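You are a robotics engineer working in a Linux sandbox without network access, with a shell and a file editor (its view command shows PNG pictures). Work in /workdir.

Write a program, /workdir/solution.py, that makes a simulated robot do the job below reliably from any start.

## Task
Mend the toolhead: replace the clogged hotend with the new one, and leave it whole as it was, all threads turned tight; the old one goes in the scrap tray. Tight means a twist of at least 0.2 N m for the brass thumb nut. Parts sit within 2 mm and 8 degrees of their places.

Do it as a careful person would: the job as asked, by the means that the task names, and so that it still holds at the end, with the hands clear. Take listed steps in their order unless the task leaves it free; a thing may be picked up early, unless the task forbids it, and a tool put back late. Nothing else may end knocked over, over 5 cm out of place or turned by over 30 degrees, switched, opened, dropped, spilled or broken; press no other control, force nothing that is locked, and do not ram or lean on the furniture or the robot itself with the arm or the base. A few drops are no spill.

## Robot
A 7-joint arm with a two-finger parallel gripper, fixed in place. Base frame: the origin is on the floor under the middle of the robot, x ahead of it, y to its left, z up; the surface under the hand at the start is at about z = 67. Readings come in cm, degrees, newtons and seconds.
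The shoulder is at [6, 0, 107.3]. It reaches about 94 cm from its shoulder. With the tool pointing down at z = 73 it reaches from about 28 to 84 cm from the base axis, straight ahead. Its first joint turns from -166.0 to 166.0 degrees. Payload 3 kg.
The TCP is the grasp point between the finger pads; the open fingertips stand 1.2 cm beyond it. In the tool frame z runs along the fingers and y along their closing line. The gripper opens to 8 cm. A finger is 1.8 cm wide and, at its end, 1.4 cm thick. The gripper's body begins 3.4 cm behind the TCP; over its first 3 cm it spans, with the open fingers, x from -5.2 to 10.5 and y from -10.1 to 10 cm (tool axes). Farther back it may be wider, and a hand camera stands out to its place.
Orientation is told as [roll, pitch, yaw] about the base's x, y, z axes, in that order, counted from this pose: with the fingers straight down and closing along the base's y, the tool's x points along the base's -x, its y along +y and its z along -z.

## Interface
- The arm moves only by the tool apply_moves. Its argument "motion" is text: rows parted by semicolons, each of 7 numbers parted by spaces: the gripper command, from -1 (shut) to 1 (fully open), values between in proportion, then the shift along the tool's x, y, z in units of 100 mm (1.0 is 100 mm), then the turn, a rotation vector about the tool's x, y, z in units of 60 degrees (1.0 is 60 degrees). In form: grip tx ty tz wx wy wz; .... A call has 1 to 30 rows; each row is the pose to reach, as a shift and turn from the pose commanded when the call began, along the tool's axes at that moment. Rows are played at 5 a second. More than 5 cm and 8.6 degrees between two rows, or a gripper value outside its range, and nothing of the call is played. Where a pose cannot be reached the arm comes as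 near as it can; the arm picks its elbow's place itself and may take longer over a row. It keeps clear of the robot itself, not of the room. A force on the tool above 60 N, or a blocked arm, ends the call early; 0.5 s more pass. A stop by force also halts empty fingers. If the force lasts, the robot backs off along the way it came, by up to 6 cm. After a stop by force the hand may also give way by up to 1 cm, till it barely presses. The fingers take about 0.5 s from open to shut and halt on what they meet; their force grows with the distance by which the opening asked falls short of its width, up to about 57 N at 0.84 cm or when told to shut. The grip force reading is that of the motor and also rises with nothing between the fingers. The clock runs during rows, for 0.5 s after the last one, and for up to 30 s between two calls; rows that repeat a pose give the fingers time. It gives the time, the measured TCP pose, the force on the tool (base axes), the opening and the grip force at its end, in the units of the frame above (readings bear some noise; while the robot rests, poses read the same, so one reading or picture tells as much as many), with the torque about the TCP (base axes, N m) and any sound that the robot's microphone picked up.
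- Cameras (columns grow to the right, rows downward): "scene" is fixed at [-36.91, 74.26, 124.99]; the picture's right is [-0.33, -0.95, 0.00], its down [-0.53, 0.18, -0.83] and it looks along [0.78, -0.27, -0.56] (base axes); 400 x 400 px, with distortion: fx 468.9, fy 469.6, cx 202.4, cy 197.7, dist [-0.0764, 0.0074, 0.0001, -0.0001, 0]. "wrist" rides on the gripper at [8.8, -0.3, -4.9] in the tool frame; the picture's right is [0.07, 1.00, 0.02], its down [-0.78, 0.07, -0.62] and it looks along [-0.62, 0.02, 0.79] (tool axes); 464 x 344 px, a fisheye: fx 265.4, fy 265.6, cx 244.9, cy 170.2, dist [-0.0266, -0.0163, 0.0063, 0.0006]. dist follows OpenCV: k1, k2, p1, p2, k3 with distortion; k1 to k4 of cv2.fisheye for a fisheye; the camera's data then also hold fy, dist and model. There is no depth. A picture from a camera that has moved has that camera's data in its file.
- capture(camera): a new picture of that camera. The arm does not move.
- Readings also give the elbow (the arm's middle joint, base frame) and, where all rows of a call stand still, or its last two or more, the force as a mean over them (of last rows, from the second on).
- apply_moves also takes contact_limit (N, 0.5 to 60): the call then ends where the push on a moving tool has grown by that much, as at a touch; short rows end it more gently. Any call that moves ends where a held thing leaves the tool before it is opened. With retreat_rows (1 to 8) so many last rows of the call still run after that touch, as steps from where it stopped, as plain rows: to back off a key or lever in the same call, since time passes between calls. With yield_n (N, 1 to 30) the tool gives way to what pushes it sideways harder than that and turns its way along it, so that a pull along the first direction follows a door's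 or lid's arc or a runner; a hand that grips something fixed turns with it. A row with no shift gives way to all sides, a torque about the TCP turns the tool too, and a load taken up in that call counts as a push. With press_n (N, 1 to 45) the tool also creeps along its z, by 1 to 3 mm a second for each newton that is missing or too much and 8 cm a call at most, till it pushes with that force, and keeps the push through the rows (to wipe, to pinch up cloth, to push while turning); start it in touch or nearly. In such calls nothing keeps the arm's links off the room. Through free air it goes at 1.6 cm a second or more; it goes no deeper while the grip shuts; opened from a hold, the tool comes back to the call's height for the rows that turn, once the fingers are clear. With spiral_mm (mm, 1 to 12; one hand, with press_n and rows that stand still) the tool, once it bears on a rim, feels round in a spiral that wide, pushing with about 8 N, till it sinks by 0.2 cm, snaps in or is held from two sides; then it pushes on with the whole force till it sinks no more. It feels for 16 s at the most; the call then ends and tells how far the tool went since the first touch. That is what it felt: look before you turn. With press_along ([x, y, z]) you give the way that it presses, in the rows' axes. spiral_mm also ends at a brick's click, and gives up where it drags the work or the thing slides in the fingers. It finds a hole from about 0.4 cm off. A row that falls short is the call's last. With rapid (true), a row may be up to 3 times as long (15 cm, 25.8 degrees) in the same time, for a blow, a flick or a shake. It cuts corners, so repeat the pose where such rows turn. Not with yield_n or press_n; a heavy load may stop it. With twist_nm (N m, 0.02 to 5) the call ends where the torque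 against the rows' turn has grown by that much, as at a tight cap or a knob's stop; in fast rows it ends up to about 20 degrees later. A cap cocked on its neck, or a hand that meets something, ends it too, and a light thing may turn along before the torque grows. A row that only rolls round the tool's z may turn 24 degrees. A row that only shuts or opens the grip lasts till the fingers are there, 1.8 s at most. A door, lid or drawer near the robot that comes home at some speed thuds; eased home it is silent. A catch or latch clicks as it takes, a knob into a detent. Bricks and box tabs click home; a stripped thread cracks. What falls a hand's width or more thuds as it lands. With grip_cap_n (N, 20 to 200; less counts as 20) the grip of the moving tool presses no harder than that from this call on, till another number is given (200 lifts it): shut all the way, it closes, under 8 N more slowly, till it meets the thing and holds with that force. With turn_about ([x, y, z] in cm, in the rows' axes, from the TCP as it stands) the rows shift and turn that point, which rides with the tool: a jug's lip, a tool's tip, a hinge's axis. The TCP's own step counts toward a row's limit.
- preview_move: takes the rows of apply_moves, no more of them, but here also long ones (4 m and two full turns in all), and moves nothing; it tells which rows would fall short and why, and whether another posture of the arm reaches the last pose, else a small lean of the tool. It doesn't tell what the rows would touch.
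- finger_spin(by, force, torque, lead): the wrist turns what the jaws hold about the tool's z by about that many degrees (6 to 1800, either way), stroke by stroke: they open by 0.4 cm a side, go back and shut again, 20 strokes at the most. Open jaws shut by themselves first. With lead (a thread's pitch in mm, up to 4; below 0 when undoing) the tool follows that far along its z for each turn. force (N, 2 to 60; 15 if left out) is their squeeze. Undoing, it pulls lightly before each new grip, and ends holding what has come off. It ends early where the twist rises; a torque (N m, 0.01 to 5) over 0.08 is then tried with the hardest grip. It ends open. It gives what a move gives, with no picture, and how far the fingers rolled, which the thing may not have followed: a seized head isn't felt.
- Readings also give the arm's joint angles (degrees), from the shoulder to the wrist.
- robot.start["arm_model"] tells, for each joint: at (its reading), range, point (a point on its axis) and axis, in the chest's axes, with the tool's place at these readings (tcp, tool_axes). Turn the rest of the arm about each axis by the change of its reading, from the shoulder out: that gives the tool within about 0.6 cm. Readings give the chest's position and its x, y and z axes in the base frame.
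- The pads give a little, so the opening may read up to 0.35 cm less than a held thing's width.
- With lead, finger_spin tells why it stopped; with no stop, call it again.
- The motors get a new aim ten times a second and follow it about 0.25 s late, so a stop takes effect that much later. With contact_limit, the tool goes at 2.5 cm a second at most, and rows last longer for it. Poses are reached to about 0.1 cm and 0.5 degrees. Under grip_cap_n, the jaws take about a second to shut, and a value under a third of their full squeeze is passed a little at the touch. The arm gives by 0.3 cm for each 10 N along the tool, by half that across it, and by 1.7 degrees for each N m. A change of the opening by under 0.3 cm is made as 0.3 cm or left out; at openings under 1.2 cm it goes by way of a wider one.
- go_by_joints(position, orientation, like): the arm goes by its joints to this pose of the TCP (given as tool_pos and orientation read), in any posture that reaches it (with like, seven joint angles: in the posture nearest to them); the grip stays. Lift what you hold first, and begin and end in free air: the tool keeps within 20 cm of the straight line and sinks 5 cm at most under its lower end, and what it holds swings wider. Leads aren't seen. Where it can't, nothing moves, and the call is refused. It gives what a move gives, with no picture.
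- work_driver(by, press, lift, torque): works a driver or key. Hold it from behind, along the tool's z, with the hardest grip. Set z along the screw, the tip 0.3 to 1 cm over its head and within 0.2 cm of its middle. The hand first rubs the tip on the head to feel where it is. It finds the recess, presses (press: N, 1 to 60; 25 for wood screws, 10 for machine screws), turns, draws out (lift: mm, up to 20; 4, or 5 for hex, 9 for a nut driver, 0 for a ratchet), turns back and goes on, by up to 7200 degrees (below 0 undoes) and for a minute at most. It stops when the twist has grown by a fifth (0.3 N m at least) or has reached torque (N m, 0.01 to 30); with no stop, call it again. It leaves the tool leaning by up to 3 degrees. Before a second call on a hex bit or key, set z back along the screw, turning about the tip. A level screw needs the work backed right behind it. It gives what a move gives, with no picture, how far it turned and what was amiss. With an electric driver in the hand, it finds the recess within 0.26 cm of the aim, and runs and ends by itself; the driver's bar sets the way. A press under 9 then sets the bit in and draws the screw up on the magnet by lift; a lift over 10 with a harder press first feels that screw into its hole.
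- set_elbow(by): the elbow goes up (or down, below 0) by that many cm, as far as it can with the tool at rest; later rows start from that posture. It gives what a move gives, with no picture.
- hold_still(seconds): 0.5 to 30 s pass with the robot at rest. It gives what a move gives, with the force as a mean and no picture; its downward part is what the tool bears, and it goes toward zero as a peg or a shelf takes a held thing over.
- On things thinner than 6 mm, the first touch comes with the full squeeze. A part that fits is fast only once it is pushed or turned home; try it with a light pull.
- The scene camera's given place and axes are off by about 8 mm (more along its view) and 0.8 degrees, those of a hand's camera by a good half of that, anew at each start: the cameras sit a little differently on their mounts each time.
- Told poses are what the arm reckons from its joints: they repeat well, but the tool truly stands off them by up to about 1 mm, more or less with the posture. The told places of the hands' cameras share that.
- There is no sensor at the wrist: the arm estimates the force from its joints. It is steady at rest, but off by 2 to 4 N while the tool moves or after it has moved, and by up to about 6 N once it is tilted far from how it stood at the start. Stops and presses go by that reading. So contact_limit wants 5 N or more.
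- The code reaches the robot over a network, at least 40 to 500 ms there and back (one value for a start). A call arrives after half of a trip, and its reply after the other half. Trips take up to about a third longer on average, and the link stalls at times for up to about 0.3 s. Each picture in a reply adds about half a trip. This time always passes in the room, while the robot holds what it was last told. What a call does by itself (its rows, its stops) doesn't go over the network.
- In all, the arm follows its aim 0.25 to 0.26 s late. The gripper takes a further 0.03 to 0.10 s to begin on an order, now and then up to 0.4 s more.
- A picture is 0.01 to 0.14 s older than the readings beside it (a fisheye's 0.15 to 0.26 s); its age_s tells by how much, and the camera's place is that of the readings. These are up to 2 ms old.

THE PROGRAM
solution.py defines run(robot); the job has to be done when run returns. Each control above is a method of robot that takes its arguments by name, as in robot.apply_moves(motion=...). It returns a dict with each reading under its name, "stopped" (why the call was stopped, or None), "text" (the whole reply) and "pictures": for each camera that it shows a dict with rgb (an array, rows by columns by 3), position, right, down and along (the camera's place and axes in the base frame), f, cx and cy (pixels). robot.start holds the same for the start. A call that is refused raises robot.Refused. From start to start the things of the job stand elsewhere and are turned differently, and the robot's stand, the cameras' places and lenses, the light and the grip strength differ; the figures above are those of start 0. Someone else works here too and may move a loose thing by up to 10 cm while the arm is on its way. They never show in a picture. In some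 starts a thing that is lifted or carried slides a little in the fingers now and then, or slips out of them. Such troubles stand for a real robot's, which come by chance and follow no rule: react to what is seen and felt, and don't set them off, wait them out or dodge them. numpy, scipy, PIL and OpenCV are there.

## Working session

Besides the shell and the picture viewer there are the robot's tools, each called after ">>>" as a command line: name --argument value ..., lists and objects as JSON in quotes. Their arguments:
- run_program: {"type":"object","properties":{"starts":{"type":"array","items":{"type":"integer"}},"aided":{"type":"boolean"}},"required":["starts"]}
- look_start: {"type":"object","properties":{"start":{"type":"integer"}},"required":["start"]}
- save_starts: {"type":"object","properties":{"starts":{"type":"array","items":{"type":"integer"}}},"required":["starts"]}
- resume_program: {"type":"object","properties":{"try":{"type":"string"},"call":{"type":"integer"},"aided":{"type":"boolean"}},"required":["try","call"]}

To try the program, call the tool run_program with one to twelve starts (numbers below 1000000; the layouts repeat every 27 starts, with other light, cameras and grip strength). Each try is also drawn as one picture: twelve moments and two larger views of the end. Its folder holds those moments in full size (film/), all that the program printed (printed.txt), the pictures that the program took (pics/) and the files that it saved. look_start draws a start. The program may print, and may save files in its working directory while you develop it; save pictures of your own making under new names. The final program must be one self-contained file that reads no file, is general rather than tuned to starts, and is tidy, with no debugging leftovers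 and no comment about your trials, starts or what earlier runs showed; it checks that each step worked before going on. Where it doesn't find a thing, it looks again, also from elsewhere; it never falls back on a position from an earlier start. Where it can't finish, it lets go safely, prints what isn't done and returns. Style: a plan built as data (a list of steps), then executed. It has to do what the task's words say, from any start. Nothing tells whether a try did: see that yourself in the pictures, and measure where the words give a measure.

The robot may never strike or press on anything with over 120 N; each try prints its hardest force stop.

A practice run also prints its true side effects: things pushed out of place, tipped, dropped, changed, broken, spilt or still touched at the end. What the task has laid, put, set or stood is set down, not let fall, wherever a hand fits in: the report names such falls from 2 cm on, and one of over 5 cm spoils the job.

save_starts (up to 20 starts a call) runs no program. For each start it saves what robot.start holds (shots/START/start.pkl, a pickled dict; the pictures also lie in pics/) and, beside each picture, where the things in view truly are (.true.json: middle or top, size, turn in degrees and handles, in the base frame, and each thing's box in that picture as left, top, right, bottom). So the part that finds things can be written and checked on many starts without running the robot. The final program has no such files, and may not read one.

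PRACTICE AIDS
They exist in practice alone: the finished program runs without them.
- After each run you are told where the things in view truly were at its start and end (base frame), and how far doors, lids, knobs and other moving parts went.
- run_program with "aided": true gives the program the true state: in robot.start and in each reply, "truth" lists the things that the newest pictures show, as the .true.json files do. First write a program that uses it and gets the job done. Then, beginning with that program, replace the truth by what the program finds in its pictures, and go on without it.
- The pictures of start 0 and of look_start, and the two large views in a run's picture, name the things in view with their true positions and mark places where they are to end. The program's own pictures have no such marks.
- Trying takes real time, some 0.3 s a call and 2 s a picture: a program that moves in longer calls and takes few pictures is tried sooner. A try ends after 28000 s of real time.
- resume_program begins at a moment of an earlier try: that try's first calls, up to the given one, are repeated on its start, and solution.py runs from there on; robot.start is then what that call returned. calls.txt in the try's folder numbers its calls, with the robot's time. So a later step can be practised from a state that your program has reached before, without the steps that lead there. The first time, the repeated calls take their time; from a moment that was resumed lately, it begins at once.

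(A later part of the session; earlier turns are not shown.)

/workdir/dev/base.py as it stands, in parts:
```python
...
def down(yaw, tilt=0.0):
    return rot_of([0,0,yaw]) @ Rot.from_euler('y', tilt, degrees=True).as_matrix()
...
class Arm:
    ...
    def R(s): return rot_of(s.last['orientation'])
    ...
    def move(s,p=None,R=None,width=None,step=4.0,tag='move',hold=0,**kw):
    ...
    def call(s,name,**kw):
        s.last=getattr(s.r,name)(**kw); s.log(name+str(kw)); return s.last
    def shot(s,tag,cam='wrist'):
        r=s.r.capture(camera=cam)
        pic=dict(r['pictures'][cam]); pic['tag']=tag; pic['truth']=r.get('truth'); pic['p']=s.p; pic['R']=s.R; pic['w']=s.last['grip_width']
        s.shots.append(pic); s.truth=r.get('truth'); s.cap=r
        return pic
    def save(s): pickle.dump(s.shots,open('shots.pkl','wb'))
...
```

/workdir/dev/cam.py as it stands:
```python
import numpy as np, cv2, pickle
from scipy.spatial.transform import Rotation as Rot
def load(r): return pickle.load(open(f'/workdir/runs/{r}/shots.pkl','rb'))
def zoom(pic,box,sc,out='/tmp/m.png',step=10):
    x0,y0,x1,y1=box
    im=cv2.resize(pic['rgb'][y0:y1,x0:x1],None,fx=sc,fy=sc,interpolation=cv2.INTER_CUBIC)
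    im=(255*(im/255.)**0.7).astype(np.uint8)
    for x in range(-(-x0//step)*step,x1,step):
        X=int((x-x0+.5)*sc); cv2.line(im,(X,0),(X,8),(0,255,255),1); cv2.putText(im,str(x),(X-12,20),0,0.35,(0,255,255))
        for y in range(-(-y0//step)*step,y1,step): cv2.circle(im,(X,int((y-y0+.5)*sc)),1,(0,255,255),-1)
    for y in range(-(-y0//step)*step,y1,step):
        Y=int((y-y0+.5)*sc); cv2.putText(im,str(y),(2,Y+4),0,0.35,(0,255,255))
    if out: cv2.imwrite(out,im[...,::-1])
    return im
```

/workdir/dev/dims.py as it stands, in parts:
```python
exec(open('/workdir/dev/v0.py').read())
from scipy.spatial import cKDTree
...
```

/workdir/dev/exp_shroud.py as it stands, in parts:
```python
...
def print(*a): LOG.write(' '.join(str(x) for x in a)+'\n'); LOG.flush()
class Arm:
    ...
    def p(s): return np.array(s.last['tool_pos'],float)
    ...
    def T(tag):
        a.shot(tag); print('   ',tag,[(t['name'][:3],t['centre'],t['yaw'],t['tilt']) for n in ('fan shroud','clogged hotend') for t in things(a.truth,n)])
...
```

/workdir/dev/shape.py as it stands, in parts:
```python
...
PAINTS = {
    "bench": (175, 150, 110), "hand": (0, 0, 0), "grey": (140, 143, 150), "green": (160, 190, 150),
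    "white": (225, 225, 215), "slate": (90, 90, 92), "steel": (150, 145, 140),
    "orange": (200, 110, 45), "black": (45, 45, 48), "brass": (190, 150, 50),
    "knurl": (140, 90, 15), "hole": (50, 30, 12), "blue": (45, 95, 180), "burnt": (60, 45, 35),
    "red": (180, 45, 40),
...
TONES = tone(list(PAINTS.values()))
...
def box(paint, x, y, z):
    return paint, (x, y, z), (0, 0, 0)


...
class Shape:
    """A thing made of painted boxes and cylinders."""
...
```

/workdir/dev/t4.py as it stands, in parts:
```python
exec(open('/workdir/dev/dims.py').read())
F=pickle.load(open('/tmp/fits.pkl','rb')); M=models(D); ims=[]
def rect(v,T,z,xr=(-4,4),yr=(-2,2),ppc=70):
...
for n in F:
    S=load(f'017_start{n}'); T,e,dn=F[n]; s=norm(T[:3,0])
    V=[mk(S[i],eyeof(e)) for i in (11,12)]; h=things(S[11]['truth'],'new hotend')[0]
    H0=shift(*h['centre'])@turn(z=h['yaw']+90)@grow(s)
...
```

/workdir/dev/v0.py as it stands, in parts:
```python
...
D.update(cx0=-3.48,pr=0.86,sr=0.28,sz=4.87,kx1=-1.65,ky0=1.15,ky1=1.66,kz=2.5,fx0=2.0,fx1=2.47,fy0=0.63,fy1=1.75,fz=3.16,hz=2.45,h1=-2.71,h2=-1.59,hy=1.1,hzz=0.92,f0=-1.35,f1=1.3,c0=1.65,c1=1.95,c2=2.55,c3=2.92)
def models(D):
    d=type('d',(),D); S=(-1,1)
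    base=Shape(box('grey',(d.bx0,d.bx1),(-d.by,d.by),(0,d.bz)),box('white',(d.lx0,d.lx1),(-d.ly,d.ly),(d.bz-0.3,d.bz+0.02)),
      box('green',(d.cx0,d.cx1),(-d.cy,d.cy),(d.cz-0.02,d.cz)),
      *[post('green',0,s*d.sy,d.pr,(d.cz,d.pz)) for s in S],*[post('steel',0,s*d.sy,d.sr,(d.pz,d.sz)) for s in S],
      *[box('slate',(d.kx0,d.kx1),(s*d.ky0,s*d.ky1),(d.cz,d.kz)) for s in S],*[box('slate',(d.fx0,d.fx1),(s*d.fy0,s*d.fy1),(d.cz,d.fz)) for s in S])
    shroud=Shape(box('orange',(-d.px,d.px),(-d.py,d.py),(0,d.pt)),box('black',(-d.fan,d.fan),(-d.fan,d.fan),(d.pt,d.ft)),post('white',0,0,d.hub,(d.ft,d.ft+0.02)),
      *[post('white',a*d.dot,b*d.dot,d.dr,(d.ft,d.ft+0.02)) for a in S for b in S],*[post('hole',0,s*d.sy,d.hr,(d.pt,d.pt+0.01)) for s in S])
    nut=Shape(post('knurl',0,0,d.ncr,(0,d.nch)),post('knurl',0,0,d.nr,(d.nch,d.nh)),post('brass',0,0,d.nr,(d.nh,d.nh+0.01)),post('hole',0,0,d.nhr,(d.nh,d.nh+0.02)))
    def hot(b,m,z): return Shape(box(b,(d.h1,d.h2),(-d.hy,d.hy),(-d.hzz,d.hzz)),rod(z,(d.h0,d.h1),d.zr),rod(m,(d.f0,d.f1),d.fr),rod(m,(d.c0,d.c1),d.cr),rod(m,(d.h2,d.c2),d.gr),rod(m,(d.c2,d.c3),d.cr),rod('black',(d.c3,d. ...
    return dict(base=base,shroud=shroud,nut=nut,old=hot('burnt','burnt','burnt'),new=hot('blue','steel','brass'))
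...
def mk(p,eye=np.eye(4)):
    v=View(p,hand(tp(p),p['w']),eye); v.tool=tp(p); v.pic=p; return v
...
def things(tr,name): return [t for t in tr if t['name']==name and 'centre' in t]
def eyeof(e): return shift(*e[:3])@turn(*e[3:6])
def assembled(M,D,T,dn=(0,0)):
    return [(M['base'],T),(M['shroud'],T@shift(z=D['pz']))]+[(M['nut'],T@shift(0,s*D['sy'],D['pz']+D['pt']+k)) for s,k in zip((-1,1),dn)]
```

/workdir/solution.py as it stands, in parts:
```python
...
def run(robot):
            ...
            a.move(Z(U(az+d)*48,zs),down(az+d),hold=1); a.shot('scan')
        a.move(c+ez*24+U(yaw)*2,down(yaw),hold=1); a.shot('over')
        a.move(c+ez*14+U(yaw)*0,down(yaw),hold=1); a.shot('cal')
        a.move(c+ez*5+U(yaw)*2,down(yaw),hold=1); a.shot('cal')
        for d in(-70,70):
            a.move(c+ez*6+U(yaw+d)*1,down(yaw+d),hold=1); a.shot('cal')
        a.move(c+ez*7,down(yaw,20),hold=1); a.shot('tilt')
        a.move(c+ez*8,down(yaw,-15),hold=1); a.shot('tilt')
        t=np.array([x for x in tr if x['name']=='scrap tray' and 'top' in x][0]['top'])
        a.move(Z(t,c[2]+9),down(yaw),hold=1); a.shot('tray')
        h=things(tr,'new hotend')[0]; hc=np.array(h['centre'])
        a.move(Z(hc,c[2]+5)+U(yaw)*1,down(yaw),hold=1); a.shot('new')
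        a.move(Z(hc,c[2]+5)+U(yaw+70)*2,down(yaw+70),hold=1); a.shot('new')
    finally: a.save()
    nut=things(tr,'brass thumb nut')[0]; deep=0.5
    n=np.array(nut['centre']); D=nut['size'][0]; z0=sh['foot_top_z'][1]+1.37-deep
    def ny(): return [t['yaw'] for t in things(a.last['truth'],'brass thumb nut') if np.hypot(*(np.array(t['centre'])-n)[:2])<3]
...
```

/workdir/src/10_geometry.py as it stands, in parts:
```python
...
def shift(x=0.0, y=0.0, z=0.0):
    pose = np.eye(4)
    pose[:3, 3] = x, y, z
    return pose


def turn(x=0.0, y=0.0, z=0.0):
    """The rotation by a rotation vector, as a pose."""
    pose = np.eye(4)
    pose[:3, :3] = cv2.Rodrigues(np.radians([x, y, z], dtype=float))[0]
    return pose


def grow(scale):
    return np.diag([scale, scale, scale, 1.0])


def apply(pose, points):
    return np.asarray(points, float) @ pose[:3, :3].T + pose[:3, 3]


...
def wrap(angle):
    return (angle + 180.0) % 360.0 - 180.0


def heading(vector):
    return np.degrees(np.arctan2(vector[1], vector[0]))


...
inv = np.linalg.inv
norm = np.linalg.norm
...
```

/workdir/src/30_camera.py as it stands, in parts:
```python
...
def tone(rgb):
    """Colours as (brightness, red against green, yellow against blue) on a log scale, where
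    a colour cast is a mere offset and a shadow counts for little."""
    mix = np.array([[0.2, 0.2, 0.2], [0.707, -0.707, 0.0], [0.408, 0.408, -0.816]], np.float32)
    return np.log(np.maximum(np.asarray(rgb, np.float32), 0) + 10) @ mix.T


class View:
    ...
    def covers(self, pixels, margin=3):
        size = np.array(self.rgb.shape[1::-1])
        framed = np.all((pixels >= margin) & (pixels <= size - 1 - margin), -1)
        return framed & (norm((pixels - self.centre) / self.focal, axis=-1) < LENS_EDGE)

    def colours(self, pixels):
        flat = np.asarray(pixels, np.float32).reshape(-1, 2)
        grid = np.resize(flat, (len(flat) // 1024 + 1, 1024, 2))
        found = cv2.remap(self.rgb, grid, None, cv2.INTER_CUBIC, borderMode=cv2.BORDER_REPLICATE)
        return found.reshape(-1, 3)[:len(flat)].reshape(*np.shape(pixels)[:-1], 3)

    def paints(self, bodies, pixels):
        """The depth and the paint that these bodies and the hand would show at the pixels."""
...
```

View /tmp/m.png

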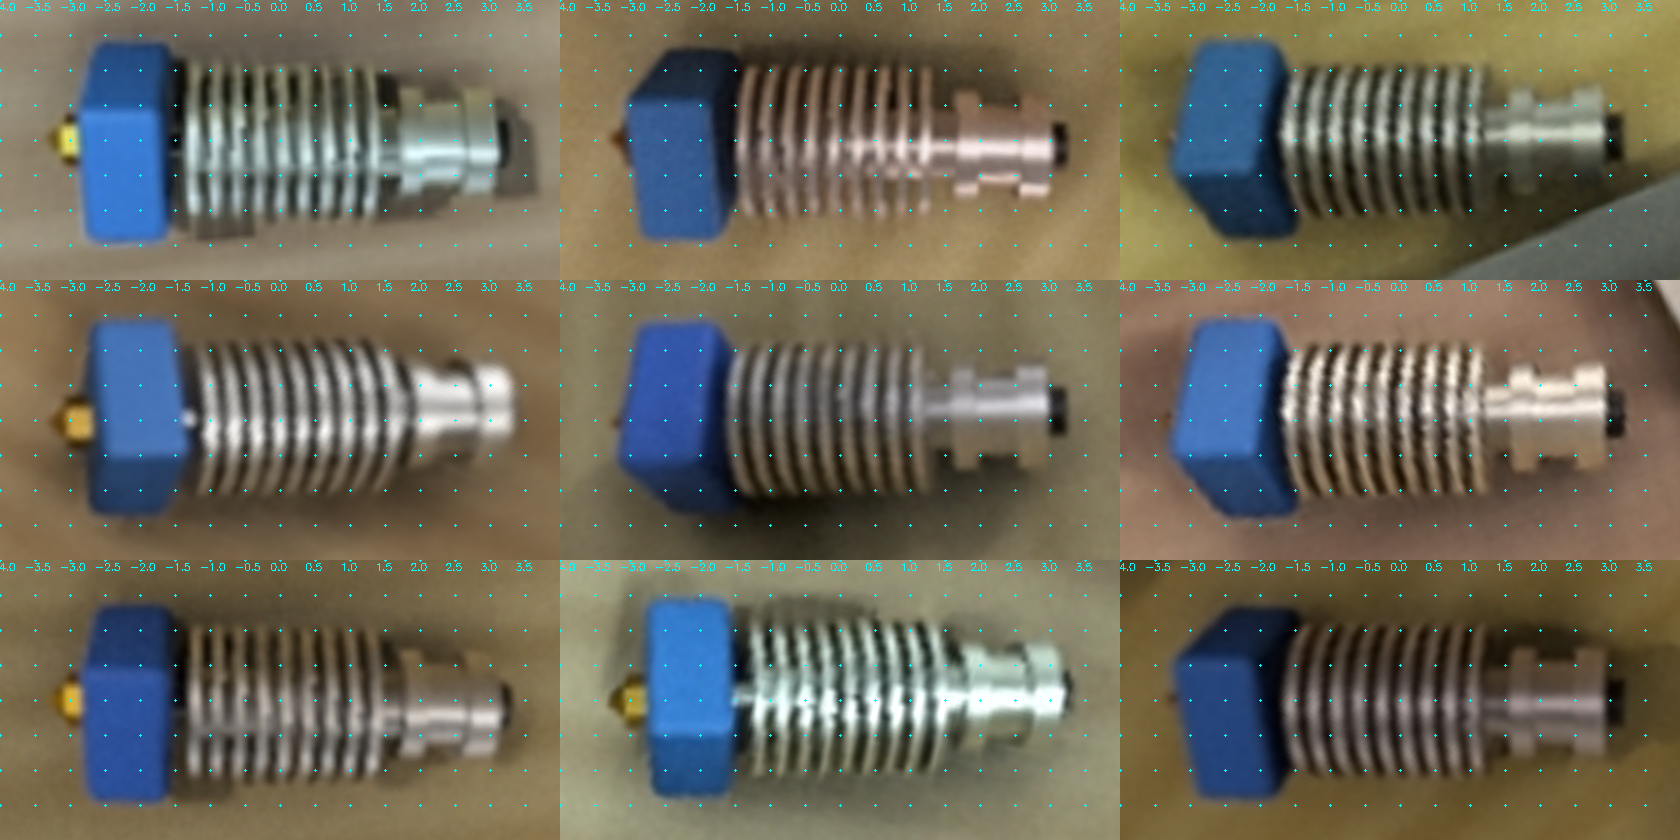

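```bash
cd /workdir && python - <<'E'
s=open('dev/v0.py').read()
s=s.replace("def models(D):","D.update(h1=-2.69,h2=-1.6,hy=1.04,hzz=1.04,f0=-1.38,f1=1.3,fr=1.05,c0=1.65,c1=1.97,c2=2.56,c3=2.95,cr=0.75,h0=-3.2,zr=0.25)\ndef models(D):")
open('dev/v0.py','w').write(s)
E
cat > dev/t5.py <<'E'
exec(open('/workdir/dev/dims.py').read())
np.set_printoptions(linewidth=250,precision=2,suppress=True)
F=pickle.load(open('/tmp/fits.pkl','rb')); M=models(D); names=list(PAINTS); tab={}
g=np.stack(np.meshgrid(np.arange(0,464,3),np.arange(0,344,3)),-1).reshape(-1,2).astype(float)
for n in F:
    S=load(f'017_start{n}'); T,e,dn=F[n]; s=norm(T[:3,0]); acc={}
    h=things(S[11]['truth'],'new hotend')[0]; H=shift(*h['centre'])@turn(z=h['yaw']+90)@grow(s)
    t=things(S[10]['truth'],'scrap tray')[0]; a,b,c=t['size']
    tray=(Shape(box('red',(-a/2,a/2),(-b/2,b/2),(-c/2,c/2))),shift(*t['centre'])@turn(z=t['yaw']))
    for i in (3,4,5,6,7,10,11,12):
        v=mk(S[i],eyeof(e)); gg=g[v.covers(g)]; _,p=v.paints(assembled(M,D,T,dn)+[(M['old'],T@shift(z=2.45)),(M['new'],H),tray],gg); t_=tone(v.colours(gg))
        for k in set(p): acc.setdefault(names[k],[]).append(t_[p==k])
    for k in acc: tab.setdefault(k,[]).append(np.percentile(np.vstack(acc[k]),[50,16,84],axis=0))
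    lf=[t for p in S for t in things(p['truth'],'toolhead leaflet')][0]; q=apply(inv(T@grow(1/s)),lf['centre'])
    print(n,'leaf',q,lf['size'],round(wrap(lf['yaw']-heading(T[:,0])+90)),'foot',round(q[0]-lf['size'][1]/2,1))
for k in tab:
    A=np.array(tab[k]); W=np.array(tab['white'])[:,0]
    rel=A[:,0]-(W if k!='white' else 0)
    print(k,'nom',TONES[names.index(k)]-TONES[names.index('white')]); 
    for c in range(3): print('   ',rel[:,c],' sd',np.mean(A[:,2,c]-A[:,1,c]).round(2)/2)
E
python dev/t5.py
```

```text
1 leaf [21.94 -0.7  13.67] [44.1, 17.6, 26.9] -7 foot 13.1
3 leaf [29.2  13.17 13.13] [44.5, 18.9, 26.4] 2 foot 19.8
4 leaf [26.87 -2.81 12.64] [37.8, 19.3, 26.1] -17 foot 17.2
8 leaf [27.34 -1.01 12.83] [39.3, 16.9, 25.8] -3 foot 18.9
10 leaf [32.26  5.68 13.97] [42.7, 21.5, 27.7] -1 foot 21.5
13 leaf [29.32  2.76 13.43] [45.6, 18.6, 27.0] 5 foot 20.0
14 leaf [31.14 -7.35 13.03] [37.8, 18.7, 26.3] -14 foot 21.8
16 leaf [23.08  1.32 12.1 ] [39.9, 17.1, 24.4] -2 foot 14.5
18 leaf [29.26  5.49 11.99] [40.0, 19.1, 24.1] -2 foot 19.7
bench nom [-0.25  0.1   0.26]
    [-0.15 -0.14 -0.09 -0.21 -0.17 -0.15 -0.17 -0.1  -0.17]  sd 0.1
    [0.11 0.02 0.07 0.11 0.04 0.1  0.05 0.09 0.05]  sd 0.02
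    [0.14 0.21 0.31 0.26 0.2  0.12 0.2  0.16 0.36]  sd 0.07
hand nom [-1.89  0.   -0.04]
    [-0.25 -0.19 -0.15 -0.23 -0.28 -0.18 -0.21 -0.22 -0.24]  sd 0.305
    [0.02 0.02 0.03 0.03 0.02 0.03 0.03 0.03 0.03]  sd 0.04
    [0.04 0.05 0.06 0.07 0.05 0.06 0.07 0.05 0.08]  sd 0.1
grey nom [-0.24 -0.01 -0.08]
    [-0.22 -0.19 -0.22 -0.13 -0.19 -0.17 -0.21 -0.2  -0.23]  sd 0.135
    [-0.02 -0.01 -0.01 -0.01 -0.01 -0.   -0.01 -0.01 -0.01]  sd 0.015
    [-0.05 -0.04 -0.04 -0.04 -0.05 -0.03 -0.05 -0.03 -0.04]  sd 0.03
green nom [-0.17 -0.11  0.08]
    [-0.2  -0.22 -0.21 -0.2  -0.22 -0.22 -0.22 -0.21 -0.23]  sd 0.135
    [-0.07 -0.06 -0.06 -0.06 -0.07 -0.07 -0.08 -0.08 -0.07]  sd 0.015
    [0.06 0.06 0.06 0.05 0.04 0.06 0.05 0.06 0.07]  sd 0.02
white nom [0. 0. 0.]
    [3.16 3.03 3.09 3.08 3.13 3.15 3.03 3.13 2.96]  sd 0.15
    [-0.07  0.08 -0.01  0.01  0.01  0.04  0.04 -0.08  0.07]  sd 0.01
    [0.01 0.1  0.11 0.05 0.03 0.1  0.11 0.01 0.09]  sd 0.015
slate nom [-0.5   0.   -0.05]
    [-0.54 -0.57 -0.58 -0.58 -0.55 -0.58 -0.55 -0.52 -0.63]  sd 0.205
    [-0.01 -0.01 -0.   -0.01 -0.01 -0.01 -0.01 -0.02  0.01]  sd 0.04
    [-0.    0.01  0.01  0.01 -0.01 -0.   -0.01 -0.01  0.02]  sd 0.06
orange nom [-0.44  0.4   0.83]
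    [-0.42 -0.41 -0.4  -0.35 -0.47 -0.41 -0.5  -0.44 -0.46]  sd 0.115
    [0.37 0.38 0.34 0.32 0.35 0.38 0.37 0.4  0.4 ]  sd 0.045
    [0.64 0.51 0.5  0.45 0.79 0.64 0.87 0.61 0.73]  sd 0.145
black nom [-0.85  0.   -0.08]
    [-0.68 -0.7  -0.68 -0.58 -0.7  -0.67 -0.71 -0.74 -0.71]  sd 0.25
    [-0.   -0.01 -0.   -0.01 -0.    0.01 -0.01 -0.    0.01]  sd 0.06
    [-0.05 -0.05 -0.05 -0.05 -0.05 -0.01 -0.09 -0.04 -0.04]  sd 0.105
brass nom [-0.37  0.16  0.86]
    [-0.55 -0.48 -0.46 -0.39 -0.55 -0.44 -0.62 -0.57 -0.62]  sd 0.175
    [0.17 0.19 0.16 0.16 0.14 0.18 0.15 0.2  0.18]  sd 0.025
    [0.89 0.77 0.7  0.68 1.03 0.92 1.13 0.91 1.04]  sd 0.11
knurl nom [-0.7   0.29  1.26]
    [-0.75 -0.67 -0.66 -0.64 -0.8  -0.76 -0.78 -0.73 -0.75]  sd 0.135
    [0.41 0.45 0.42 0.37 0.37 0.43 0.4  0.43 0.42]  sd 0.12
    [1.28 1.   0.98 0.92 1.49 1.31 1.41 1.23 1.25]  sd 0.26
hole nom [-1.09  0.29  0.62]
    [-1.25 -1.22 -1.24 -1.21 -1.31 -1.23 -1.24 -1.34 -1.21]  sd 0.27
    [0.19 0.27 0.24 0.23 0.22 0.31 0.2  0.26 0.26]  sd 0.08
    [0.73 0.58 0.6  0.71 0.76 0.8  0.67 0.69 0.55]  sd 0.315
burnt nom [-0.85  0.17  0.23]
    [-0.78 -0.76 -0.73 -0.78 -0.75 -0.77 -0.75 -0.76 -0.76]  sd 0.18
    [0.11 0.1  0.1  0.09 0.11 0.11 0.11 0.12 0.12]  sd 0.055
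    [0.15 0.13 0.12 0.12 0.16 0.14 0.18 0.14 0.17]  sd 0.07
red nom [-0.63  0.88  0.55]
    [-0.52 -0.53 -0.58 -0.46 -0.59 -0.5  -0.65 -0.5  -0.6 ]  sd 0.21
    [0.67 0.66 0.61 0.48 0.62 0.65 0.65 0.69 0.72]  sd 0.115
    [0.47 0.33 0.36 0.28 0.66 0.45 0.71 0.4  0.54]  sd 0.105
steel nom [-0.24  0.02  0.  ]
    [-0.27 -0.27 -0.4  -0.28 -0.33 -0.33 -0.31 -0.25 -0.35]  sd 0.26
    [0.02 0.03 0.01 0.01 0.03 0.03 0.01 0.02 0.03]  sd 0.045
    [-0.02  0.05  0.03 -0.01  0.06  0.05  0.   -0.01  0.04]  sd 0.11
blue nom [-0.49 -0.46 -0.78]
    [-0.27 -0.28 -0.4  -0.28 -0.37 -0.36 -0.31 -0.27 -0.41]  sd 0.19
    [-0.32 -0.38 -0.32 -0.3  -0.29 -0.35 -0.33 -0.37 -0.38]  sd 0.13
    [-0.62 -0.61 -0.57 -0.55 -0.65 -0.64 -0.72 -0.62 -0.69]  sd 0.18
```

```bash
cd /workdir
cp dev/base.py solution.py && cat >> solution.py <<'E'
def run(robot):
    a=Arm(robot); tr=robot.start['truth']
    sh=things(tr,'fan shroud')[0]; c=np.array(sh['centre']); yaw=sh['yaw']+90; zt=things(tr,'new hotend')[0]['foot_top_z'][0]
    U=lambda y: np.array([np.cos(np.radians(y)),np.sin(np.radians(y)),0]); ez=np.array([0,0,1.])
    Z=lambda q,z: np.array([q[0],q[1],z])
    print('##',robot.start['arm_model'])
    j=robot.start['joint angles']; az=np.degrees(np.arctan2(a.p[1],a.p[0]-6))
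    for d in (0,-40):
        q=Z(U(az+d)*42+[6,0,0],robot.start['tool_pos'][2])
        a.call('go_by_joints',position=[float(v) for v in q],orientation=[0,0,float(az+d)],like=[float(az+d),j[1],0,j[3],0,j[5],0]); print('##',a.last['joint angles'],a.last['elbow'])
    q=c-U(yaw)*15-U(yaw+90)*4
    a.move(Z(q,zt+12),down(yaw),width=0); print('##',a.last['joint angles'],a.last['elbow'])
    for k in range(3):
        s=a.shot('x'); print('## pose',a.last['tool_pos'],a.last['orientation'],s['position'],s['along']); a.call('hold_still',seconds=0.5)
    rng=np.random.default_rng(0); goal=Z(q,zt+10); R=down(yaw); a.move(goal,R)
    for k in range(8):
        goal=goal+rng.normal(size=3)*[.1,.1,.6]; a.move(goal,R,hold=1,step=.4); print('## err',np.round(a.p-goal,2),np.round(Rot.from_matrix(a.R@R.T).as_rotvec(degrees=True),2),a.last['wrist_force'])
    def touch(R,w,h,tag):
        a.move(Z(q,zt+h+3),R,width=w); a.move(Z(q,zt+h),R); a.move(Z(q,zt),R,contact_limit=6,step=0.3); z=a.p[2]; f=a.last['wrist_force']
        a.move(a.p-ez*0.15,hold=1); print('## touch',tag,round(z-zt,2),round(a.p[2]-zt,2),f,a.last['wrist_force'],a.last['joint angles']); a.shot(tag); a.move(Z(q,zt+10))
    touch(down(yaw),0,2.5,'shut'); touch(down(yaw),3,2.5,'w3'); touch(down(yaw),8,2.5,'w8')
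    for t in (20,40,50,60,70,-20,-28,-36): touch(down(yaw+90,t),3,5,f'tilt{t}')
    for t in (10,20,30): touch(down(yaw)@Rot.from_euler('x',t,degrees=True).as_matrix(),3,4.5,f'roll{t}')
    a.save()
E
```

```text
(no output)
```

>>> run_program --starts '[17,13]' --aided true

```text
start 17: the program crashed; ended at 0 s after 1 calls; force stops 0; side effects: none; picture: runs/018_start17/film.png
truly, at the start (base frame, cm): new hotend middle [25.4, 66.1, 79.4], turned -47.0 degrees; fan shroud middle [17.2, 58.8, 82.8], turned -46.0 degrees; brass thumb nut middle [13.7, 62.4, 83.5], turned -46.0 degrees; brass thumb nut middle [20.8, 55.2, 83.6], turned 59.0 degrees; clogged hotend middle [17.2, 58.7, 80.8], turned -46.0 degrees; scrap tray top [2.8, 71.0, 78.6], turned -64.0 degrees
truly, at the end (base frame, cm): new hotend middle [25.4, 66.1, 79.4], turned -47.0 degrees; fan shroud middle [17.2, 58.8, 82.8], turned -46.0 degrees; brass thumb nut middle [13.7, 62.4, 83.5], turned -46.0 degrees; brass thumb nut middle [20.8, 55.2, 83.6], turned 59.0 degrees; clogged hotend middle [17.2, 58.7, 80.8], turned -46.0 degrees; scrap tray top [2.8, 71.0, 78.6], turned -64.0 degrees
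Traceback (most recent call last):
  File "solution.py", line 58, in run
    a.call('go_by_joints',position=[float(v) for v in q],orientation=[0,0,float(az+d)],like=[float(az+d),j[1],0,j[3],0,j[5],0]); print('##',a.last['joint angles'],a.last['elbow'])
    ~~~~~~^^^^^^^^^^^^^^^^^^^^^^^^^^^^^^^^^^^^^^^^^^^^^^^^^^^^^^^^^^^^^^^^^^^^^^^^^^^^^^^^^^^^^^^^^^^^^^^^^^^^^^^^^^^^^^^^^^^^^
  File "solution.py", line 35, in call
    s.last=getattr(s.r,name)(**kw); s.log(name+str(kw)); return s.last
           ~~~~~~~~~~~~~~~~~^^^^^^
Refused: it found no way there; nothing moved

start 13: the program ran to its end; ended at 126 s after 102 calls; force stops 0; side effects: none; picture: runs/018_start13/film.png
truly, at the start (base frame, cm): new hotend middle [33.2, 47.4, 74.4], turned 66.0 degrees; fan shroud middle [22.7, 56.2, 78.1], turned -48.0 degrees; brass thumb nut middle [19.1, 60.1, 78.8], turned -48.0 degrees; brass thumb nut middle [26.3, 52.2, 78.8], turned 28.0 degrees; clogged hotend middle [22.6, 56.1, 75.9], turned -48.0 degrees; scrap tray top [14.7, 68.4, 73.6], turned -51.0 degrees; scrap tray middle [14.7, 68.4, 74.6], turned -51.0 degrees; toolhead leaflet middle [42.6, 77.9, 86.7], turned -43.0 degrees; linear bearing middle [-3.0, 71.3, 74.3], turned -64.0 degrees; linear bearing middle [-7.6, 69.1, 74.3], turned -64.0 degrees; levelling wheel middle [5.1, 81.5, 74.1], turned 8.0 degrees
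truly, at the end (base frame, cm): new hotend middle [33.2, 47.4, 74.4], turned 66.0 degrees; fan shroud middle [22.7, 56.2, 78.1], turned -48.0 degrees; brass thumb nut middle [19.1, 60.1, 78.8], turned -48.0 degrees; brass thumb nut middle [26.3, 52.2, 78.8], turned 28.0 degrees; clogged hotend middle [22.6, 56.1, 75.9], turned -48.0 degrees; scrap tray top [14.7, 68.4, 73.6], turned -51.0 degrees; scrap tray middle [14.7, 68.4, 74.6], turned -51.0 degrees; linear bearing middle [-3.0, 71.3, 74.3], turned -64.0 degrees; linear bearing middle [-7.6, 69.1, 74.3], turned -64.0 degrees; bearing rest middle [-7.0, 73.7, 73.6], turned -64.0 degrees; levelling wheel middle [5.1, 81.5, 74.1], turned 8.0 degrees; linear bearing middle [-6.5, 78.4, 74.3], turned -64.0 degrees; linear bearing middle [-11.1, 76.2, 74.3], turned -64.0 degrees; levelling wheel middle [11.8, 86.2, 74.1], turned -76.0 degrees; toolhead leaflet middle [42.6, 77.9, 86.7], turned -43.0 degrees
```

```bash
cd /workdir && grep -h "##\|go_by" runs/018_start13/log.txt | cut -c1-1200; grep -h "reach" runs/018_start13/log.txt | cut -c1-300 | head; python - <<'E'
import pickle,numpy as np
for n in list(range(29))+[54,55,1000,123456]:
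    s=pickle.load(open(f'shots/{n}/start.pkl','rb')); p=s['tool_pos']
    print(n,p,s['orientation'],s['joint angles'],'r',round(np.hypot(p[0]-6,p[1])),'chest',s['chest position'][2])
E
```

```text
## {'at': [73.39, 0.25, 0.54, 128.65, 0.0, 51.07, 73.99], 'range': [[-164.0, 164.0], [-99.0, 99.0], [-164.0, 164.0], [6.0, 174.0], [-164.0, 164.0], [-33.0, 179.0], [-209.0, 119.0]], 'point': [[6.0, 0.0, 0.0], [6.0, 0.0, 0.0], [6.04, 0.13, 31.6], [8.32, 8.06, 31.56], [18.03, 41.76, 13.87], [18.03, 41.76, 13.87], [20.46, 50.22, 3.17]], 'axis': [[0.0, 0.0, 1.0], [-0.9583, 0.2859, 0.0], [0.0013, 0.0042, 1.0], [-0.9609, 0.2768, 0.0], [0.2154, 0.7478, -0.628], [-0.9609, 0.2768, 0.0], [0.0001, 0.0005, -1.0]], 'slides': [False, False, False, False, False, False, False], 'tcp': [20.47, 50.22, -6.83], 'tool_axes': [[-1.0, 0.001, -0.0001], [0.001, 1.0, 0.0005], [0.0001, 0.0005, -1.0]]}
go_by_joints{'position': [17.645455812786082, 40.35323232298061, 100.46], 'orientation': [0, 0, 73.90249843115345], 'like': [73.90249843115345, 0.3, 0, 128.6, 0, 51.1, 0]} t 2.6 [17.71, 40.35, 100.48] [-0.1, 0.2, 73.9] F [0.3, -0.2, 0.3] T [-0.2, 0.21, -0.07] w 8.01 0.1 j7 -3.8 | None | 
## [61.0, -17.2, 12.8, 147.3, 4.9, 49.7, -3.8] [3.59, -0.62, 139.9]
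go_by_joints{'position': [40.85949446098668, 23.426814677297447, 100.46], 'orientation': [0, 0, 33.90249843115345], 'like': [33.90249843115345, 0.3, 0, 128.6, 0, 51.1, 0]} t 4.5 [40.87, 23.38, 100.48] [0.2, 0.0, 34.1] F [0.1, 0.4, -0.9] T [-0.07, 0.05, 0.17] w 8.01 0.1 j7 -2.4 | None | 
## [27.2, -17.1, 6.6, 147.6, 2.8, 49.4, -2.4] [4.3, 0.2, 139.89]
## [46.2, 8.8, 31.2, 148.6, -11.8, 24.6, 46.0] [11.1, 11.49, 137.41]
## pose [14.23, 43.23, 85.0] [-0.4, 0.0, 41.8] [ 7.58 37.06 90.  ] [ 0.4511  0.3754 -0.8097]
## pose [14.27, 43.27, 85.04] [-0.3, 0.0, 41.8] [ 7.61 37.06 90.02] [ 0.451   0.3757 -0.8096]
## pose [14.27, 43.27, 85.04] [-0.3, 0.0, 41.8] [ 7.61 37.06 90.02] [ 0.4509  0.3757 -0.8096]
## err [ 0.02 -0.02 -0.  ] [ 0.2  -0.22  0.1 ] [-0.2, -0.6, -0.9]
## err [0.02 0.06 0.05] [-0.28  0.01  0.2 ] [0.2, -0.7, -1.0]
## err [ 0.02 -0.03 -0.02] [ 0.13 -0.15  0.1 ] [0.5, -1.0, 0.5]
## err [ 0.06 -0.07 -0.04] [ 0.37  0.33 -0.4 ] [0.8, 0.6, 0.1]
## err [-0.    0.07  0.08] [-0.28  0.01  0.1 ] [1.0, 0.8, 0.7]
## err [-0.08  0.03 -0.08] [ 0.13 -0.15  0.1 ] [-0.1, 0.7, -0.2]
## err [ 0.05 -0.    0.03] [-0.28  0.01  0.1 ] [0.2, 0.0, 0.4]
## err [ 0.01 -0.04 -0.  ] [ 0.13 -0.15  0.1 ] [-0.1, 0.5, -0.8]
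## touch shut 1.28 1.27 [-0.1, 0.0, -0.6] [-0.1, -0.9, 2.3] [59.8, 27.7, 12.9, 143.6, -33.6, 11.0, 62.2]
## touch w3 1.3 1.29 [0.4, -0.7, 0.1] [0.0, -1.7, 2.8] [59.2, 27.8, 13.5, 143.4, -33.5, 11.3, 62.2]
## touch w8 1.29 1.27 [1.4, -0.8, -0.1] [0.1, -1.3, 5.5] [59.0, 27.9, 13.7, 143.3, -34.2, 11.4, 62.7]
## touch tilt20 1.52 1.53 [1.1, -0.9, 2.3] [1.5, -0.7, 3.9] [49.7, 32.7, 29.7, 133.3, -51.0, 42.7, -9.3]
## touch tilt40 1.56 1.56 [0.0, -1.2, 3.0] [0.1, -1.7, 5.4] [58.6, 39.6, 29.3, 121.9, -49.7, 68.0, -6.7]
## touch tilt50 1.55 1.55 [-0.7, -2.4, 2.1] [0.9, -3.5, 5.0] [63.7, 44.4, 27.7, 115.1, -49.1, 79.8, -5.8]
## touch tilt60 2.27 2.25 [0.6, -2.4, 3.8] [-0.2, -3.3, 5.8] [68.3, 48.2, 26.0, 109.3, -48.6, 90.5, -6.0]
## touch tilt70 3.42 3.39 [-1.2, -2.4, 4.4] [-1.5, -3.5, 5.0] [73.2, 52.4, 23.8, 102.6, -47.8, 101.9, -6.6]
## touch tilt-20 1.52 1.52 [-0.7, -0.5, 1.0] [1.2, -1.6, 3.2] [36.0, 34.9, 27.7, 148.5, -30.6, -7.1, -42.8]
## touch tilt-28 1.55 1.55 [0.4, -1.2, 0.2] [0.3, -1.4, 3.3] [25.2, 41.1, 34.1, 149.3, -30.7, -11.6, -50.2]
## touch tilt-36 1.62 1.56 [-0.1, -0.5, 0.3] [-0.9, 0.2, 4.0] [15.8, 48.3, 38.4, 149.2, -34.5, -13.7, -54.8]
## touch roll10 1.79 1.78 [0.7, -0.5, 1.3] [0.5, -1.2, 3.4] [108.0, 28.4, -22.9, 141.6, 11.1, 19.4, 34.2]
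## touch roll20 2.2 2.19 [1.7, -0.1, 3.5] [1.2, -1.6, 7.6] [115.2, 30.6, -28.8, 137.6, 1.3, 29.4, 44.6]
## touch roll30 2.58 2.57 [-0.4, -1.7, 1.8] [-1.1, 0.8, 3.2] [119.3, 33.8, -31.3, 132.1, -4.3, 40.7, 50.9]
0 [23.51, 36.06, 98.2] [0.1, 0.0, 0.0] [62.8, -18.0, 1.3, 152.5, 0.6, 45.5, 63.6] r 40 chest 107.28
1 [44.73, 29.33, 97.51] [0.0, 0.0, 0.1] [36.5, -2.9, 0.6, 137.5, 0.0, 45.4, 37.0] r 49 chest 107.29
2 [-12.17, 41.55, 94.59] [-0.1, 0.0, 0.0] [79.6, -5.7, 34.4, 144.8, 5.0, 40.1, 109.9] r 45 chest 107.31
3 [39.41, 28.3, 101.07] [0.1, -0.1, 0.0] [39.5, -14.3, 0.7, 144.1, 0.3, 50.2, 40.1] r 44 chest 107.32
4 [-13.5, 50.24, 101.7] [0.0, 0.0, -0.1] [112.4, 2.0, -1.2, 124.5, 0.1, 53.5, 111.2] r 54 chest 107.31
5 [29.21, 37.95, 102.39] [-0.1, 0.0, 0.1] [57.8, -14.3, 0.7, 141.8, 0.2, 52.5, 58.3] r 44 chest 107.31
6 [19.97, 42.49, 98.39] [-0.1, 0.0, -0.2] [71.2, -10.1, 0.7, 144.1, 0.1, 46.0, 71.9] r 45 chest 107.32
7 [-2.06, 42.28, 102.47] [0.0, 0.1, 0.1] [52.2, -24.7, 47.1, 143.5, 21.8, 55.9, 83.8] r 43 chest 107.28
8 [-5.68, 41.55, 94.66] [0.0, 0.0, 0.0] [59.3, -12.0, 47.5, 148.5, 13.6, 40.5, 95.7] r 43 chest 107.3
9 [-2.58, 40.95, 103.66] [-0.1, 0.0, 0.0] [62.9, -25.1, 37.5, 144.7, 18.0, 57.1, 87.7] r 42 chest 107.31
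10 [27.61, -35.11, 102.07] [0.0, 0.0, 0.0] [-56.7, -19.8, -1.7, 147.7, -0.7, 52.1, -57.8] r 41 chest 107.3
11 [4.94, 41.95, 90.29] [0.1, -0.1, 0.2] [67.1, -4.4, 24.9, 152.5, 3.2, 31.5, 88.9] r 42 chest 107.29
12 [44.13, 13.22, 96.02] [0.0, 0.0, 0.1] [18.8, -14.8, 0.3, 153.2, 0.0, 41.6, 19.0] r 40 chest 107.3
13 [20.49, 50.21, 100.46] [0.0, 0.0, -0.1] [73.4, 0.3, 0.5, 128.6, 0.0, 51.1, 74.0] r 52 chest 107.3
14 [43.68, 35.06, 98.41] [0.0, 0.0, -0.1] [42.4, 0.7, 0.6, 131.4, 0.0, 47.8, 43.0] r 51 chest 107.3
15 [44.33, 34.2, 93.38] [0.0, 0.0, 0.0] [41.3, 5.7, 0.4, 133.8, -0.1, 40.5, 41.8] r 51 chest 107.32
16 [-3.48, 42.21, 93.26] [0.0, 0.0, 0.0] [60.2, -8.6, 43.5, 149.1, 9.7, 37.6, 95.6] r 43 chest 107.3
17 [-19.65, 36.04, 107.5] [0.0, 0.0, 0.0] [54.8, -42.1, 61.1, 135.1, 37.9, 72.7, 95.1] r 44 chest 107.3
18 [22.4, 49.71, 103.37] [-0.1, -0.1, 0.2] [71.6, -1.7, 0.2, 126.4, -0.1, 55.4, 71.7] r 52 chest 107.3
19 [19.61, 42.46, 103.62] [0.0, 0.0, 0.0] [71.8, -15.1, 0.4, 140.7, 0.1, 54.4, 72.1] r 45 chest 107.31
20 [34.19, 43.16, 105.38] [0.0, 0.0, 0.0] [56.4, -4.4, 0.4, 126.4, 0.0, 57.9, 56.8] r 52 chest 107.29
21 [41.13, 37.95, 102.0] [-0.1, 0.1, -0.1] [46.7, -1.8, 0.5, 128.6, 0.0, 53.2, 47.3] r 52 chest 107.27
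22 [19.07, 38.57, 107.12] [0.0, 0.0, 0.0] [70.0, -24.5, 1.2, 143.9, 0.6, 60.6, 70.8] r 41 chest 107.29
23 [18.49, 41.3, 93.4] [0.0, 0.0, 0.0] [73.1, -6.7, 0.1, 149.4, 0.0, 37.3, 73.1] r 43 chest 107.3
24 [-13.67, 37.08, 111.95] [-0.1, -0.1, 0.0] [54.5, -43.0, 51.7, 134.3, 33.1, 78.1, 89.6] r 42 chest 107.31
25 [40.04, 39.15, 101.99] [0.0, 0.0, 0.0] [48.4, -1.6, 0.6, 128.4, 0.0, 53.1, 49.0] r 52 chest 107.29
26 [-7.31, 47.96, 113.53] [0.0, 0.0, -0.1] [49.6, -18.0, 50.6, 120.9, 14.6, 71.3, 94.0] r 50 chest 107.31
27 [-3.38, 40.9, 100.33] [0.0, 0.1, -0.1] [61.1, -22.3, 41.6, 147.2, 18.9, 51.5, 88.5] r 42 chest 107.29
28 [-16.37, 48.14, 100.87] [0.0, 0.0, 0.0] [114.0, 1.3, 1.0, 126.7, 0.0, 52.0, 114.9] r 53 chest 107.31
54 [29.29, 32.07, 98.01] [0.0, 0.0, 0.0] [53.4, -18.5, 0.7, 153.3, 0.3, 45.2, 53.8] r 40 chest 107.3
55 [41.67, 24.86, 100.67] [0.0, 0.0, 0.0] [34.4, -14.5, 0.5, 144.9, 0.1, 49.6, 34.8] r 43 chest 107.31
1000 [-1.29, 39.05, 100.65] [-0.1, -0.1, 0.1] [61.8, -26.8, 38.8, 150.5, 20.7, 52.9, 84.6] r 40 chest 107.3
123456 [42.39, 7.96, 95.41] [0.0, 0.0, 0.0] [11.9, -19.7, 0.4, 159.0, 0.2, 40.7, 12.2] r 37 chest 107.32
```

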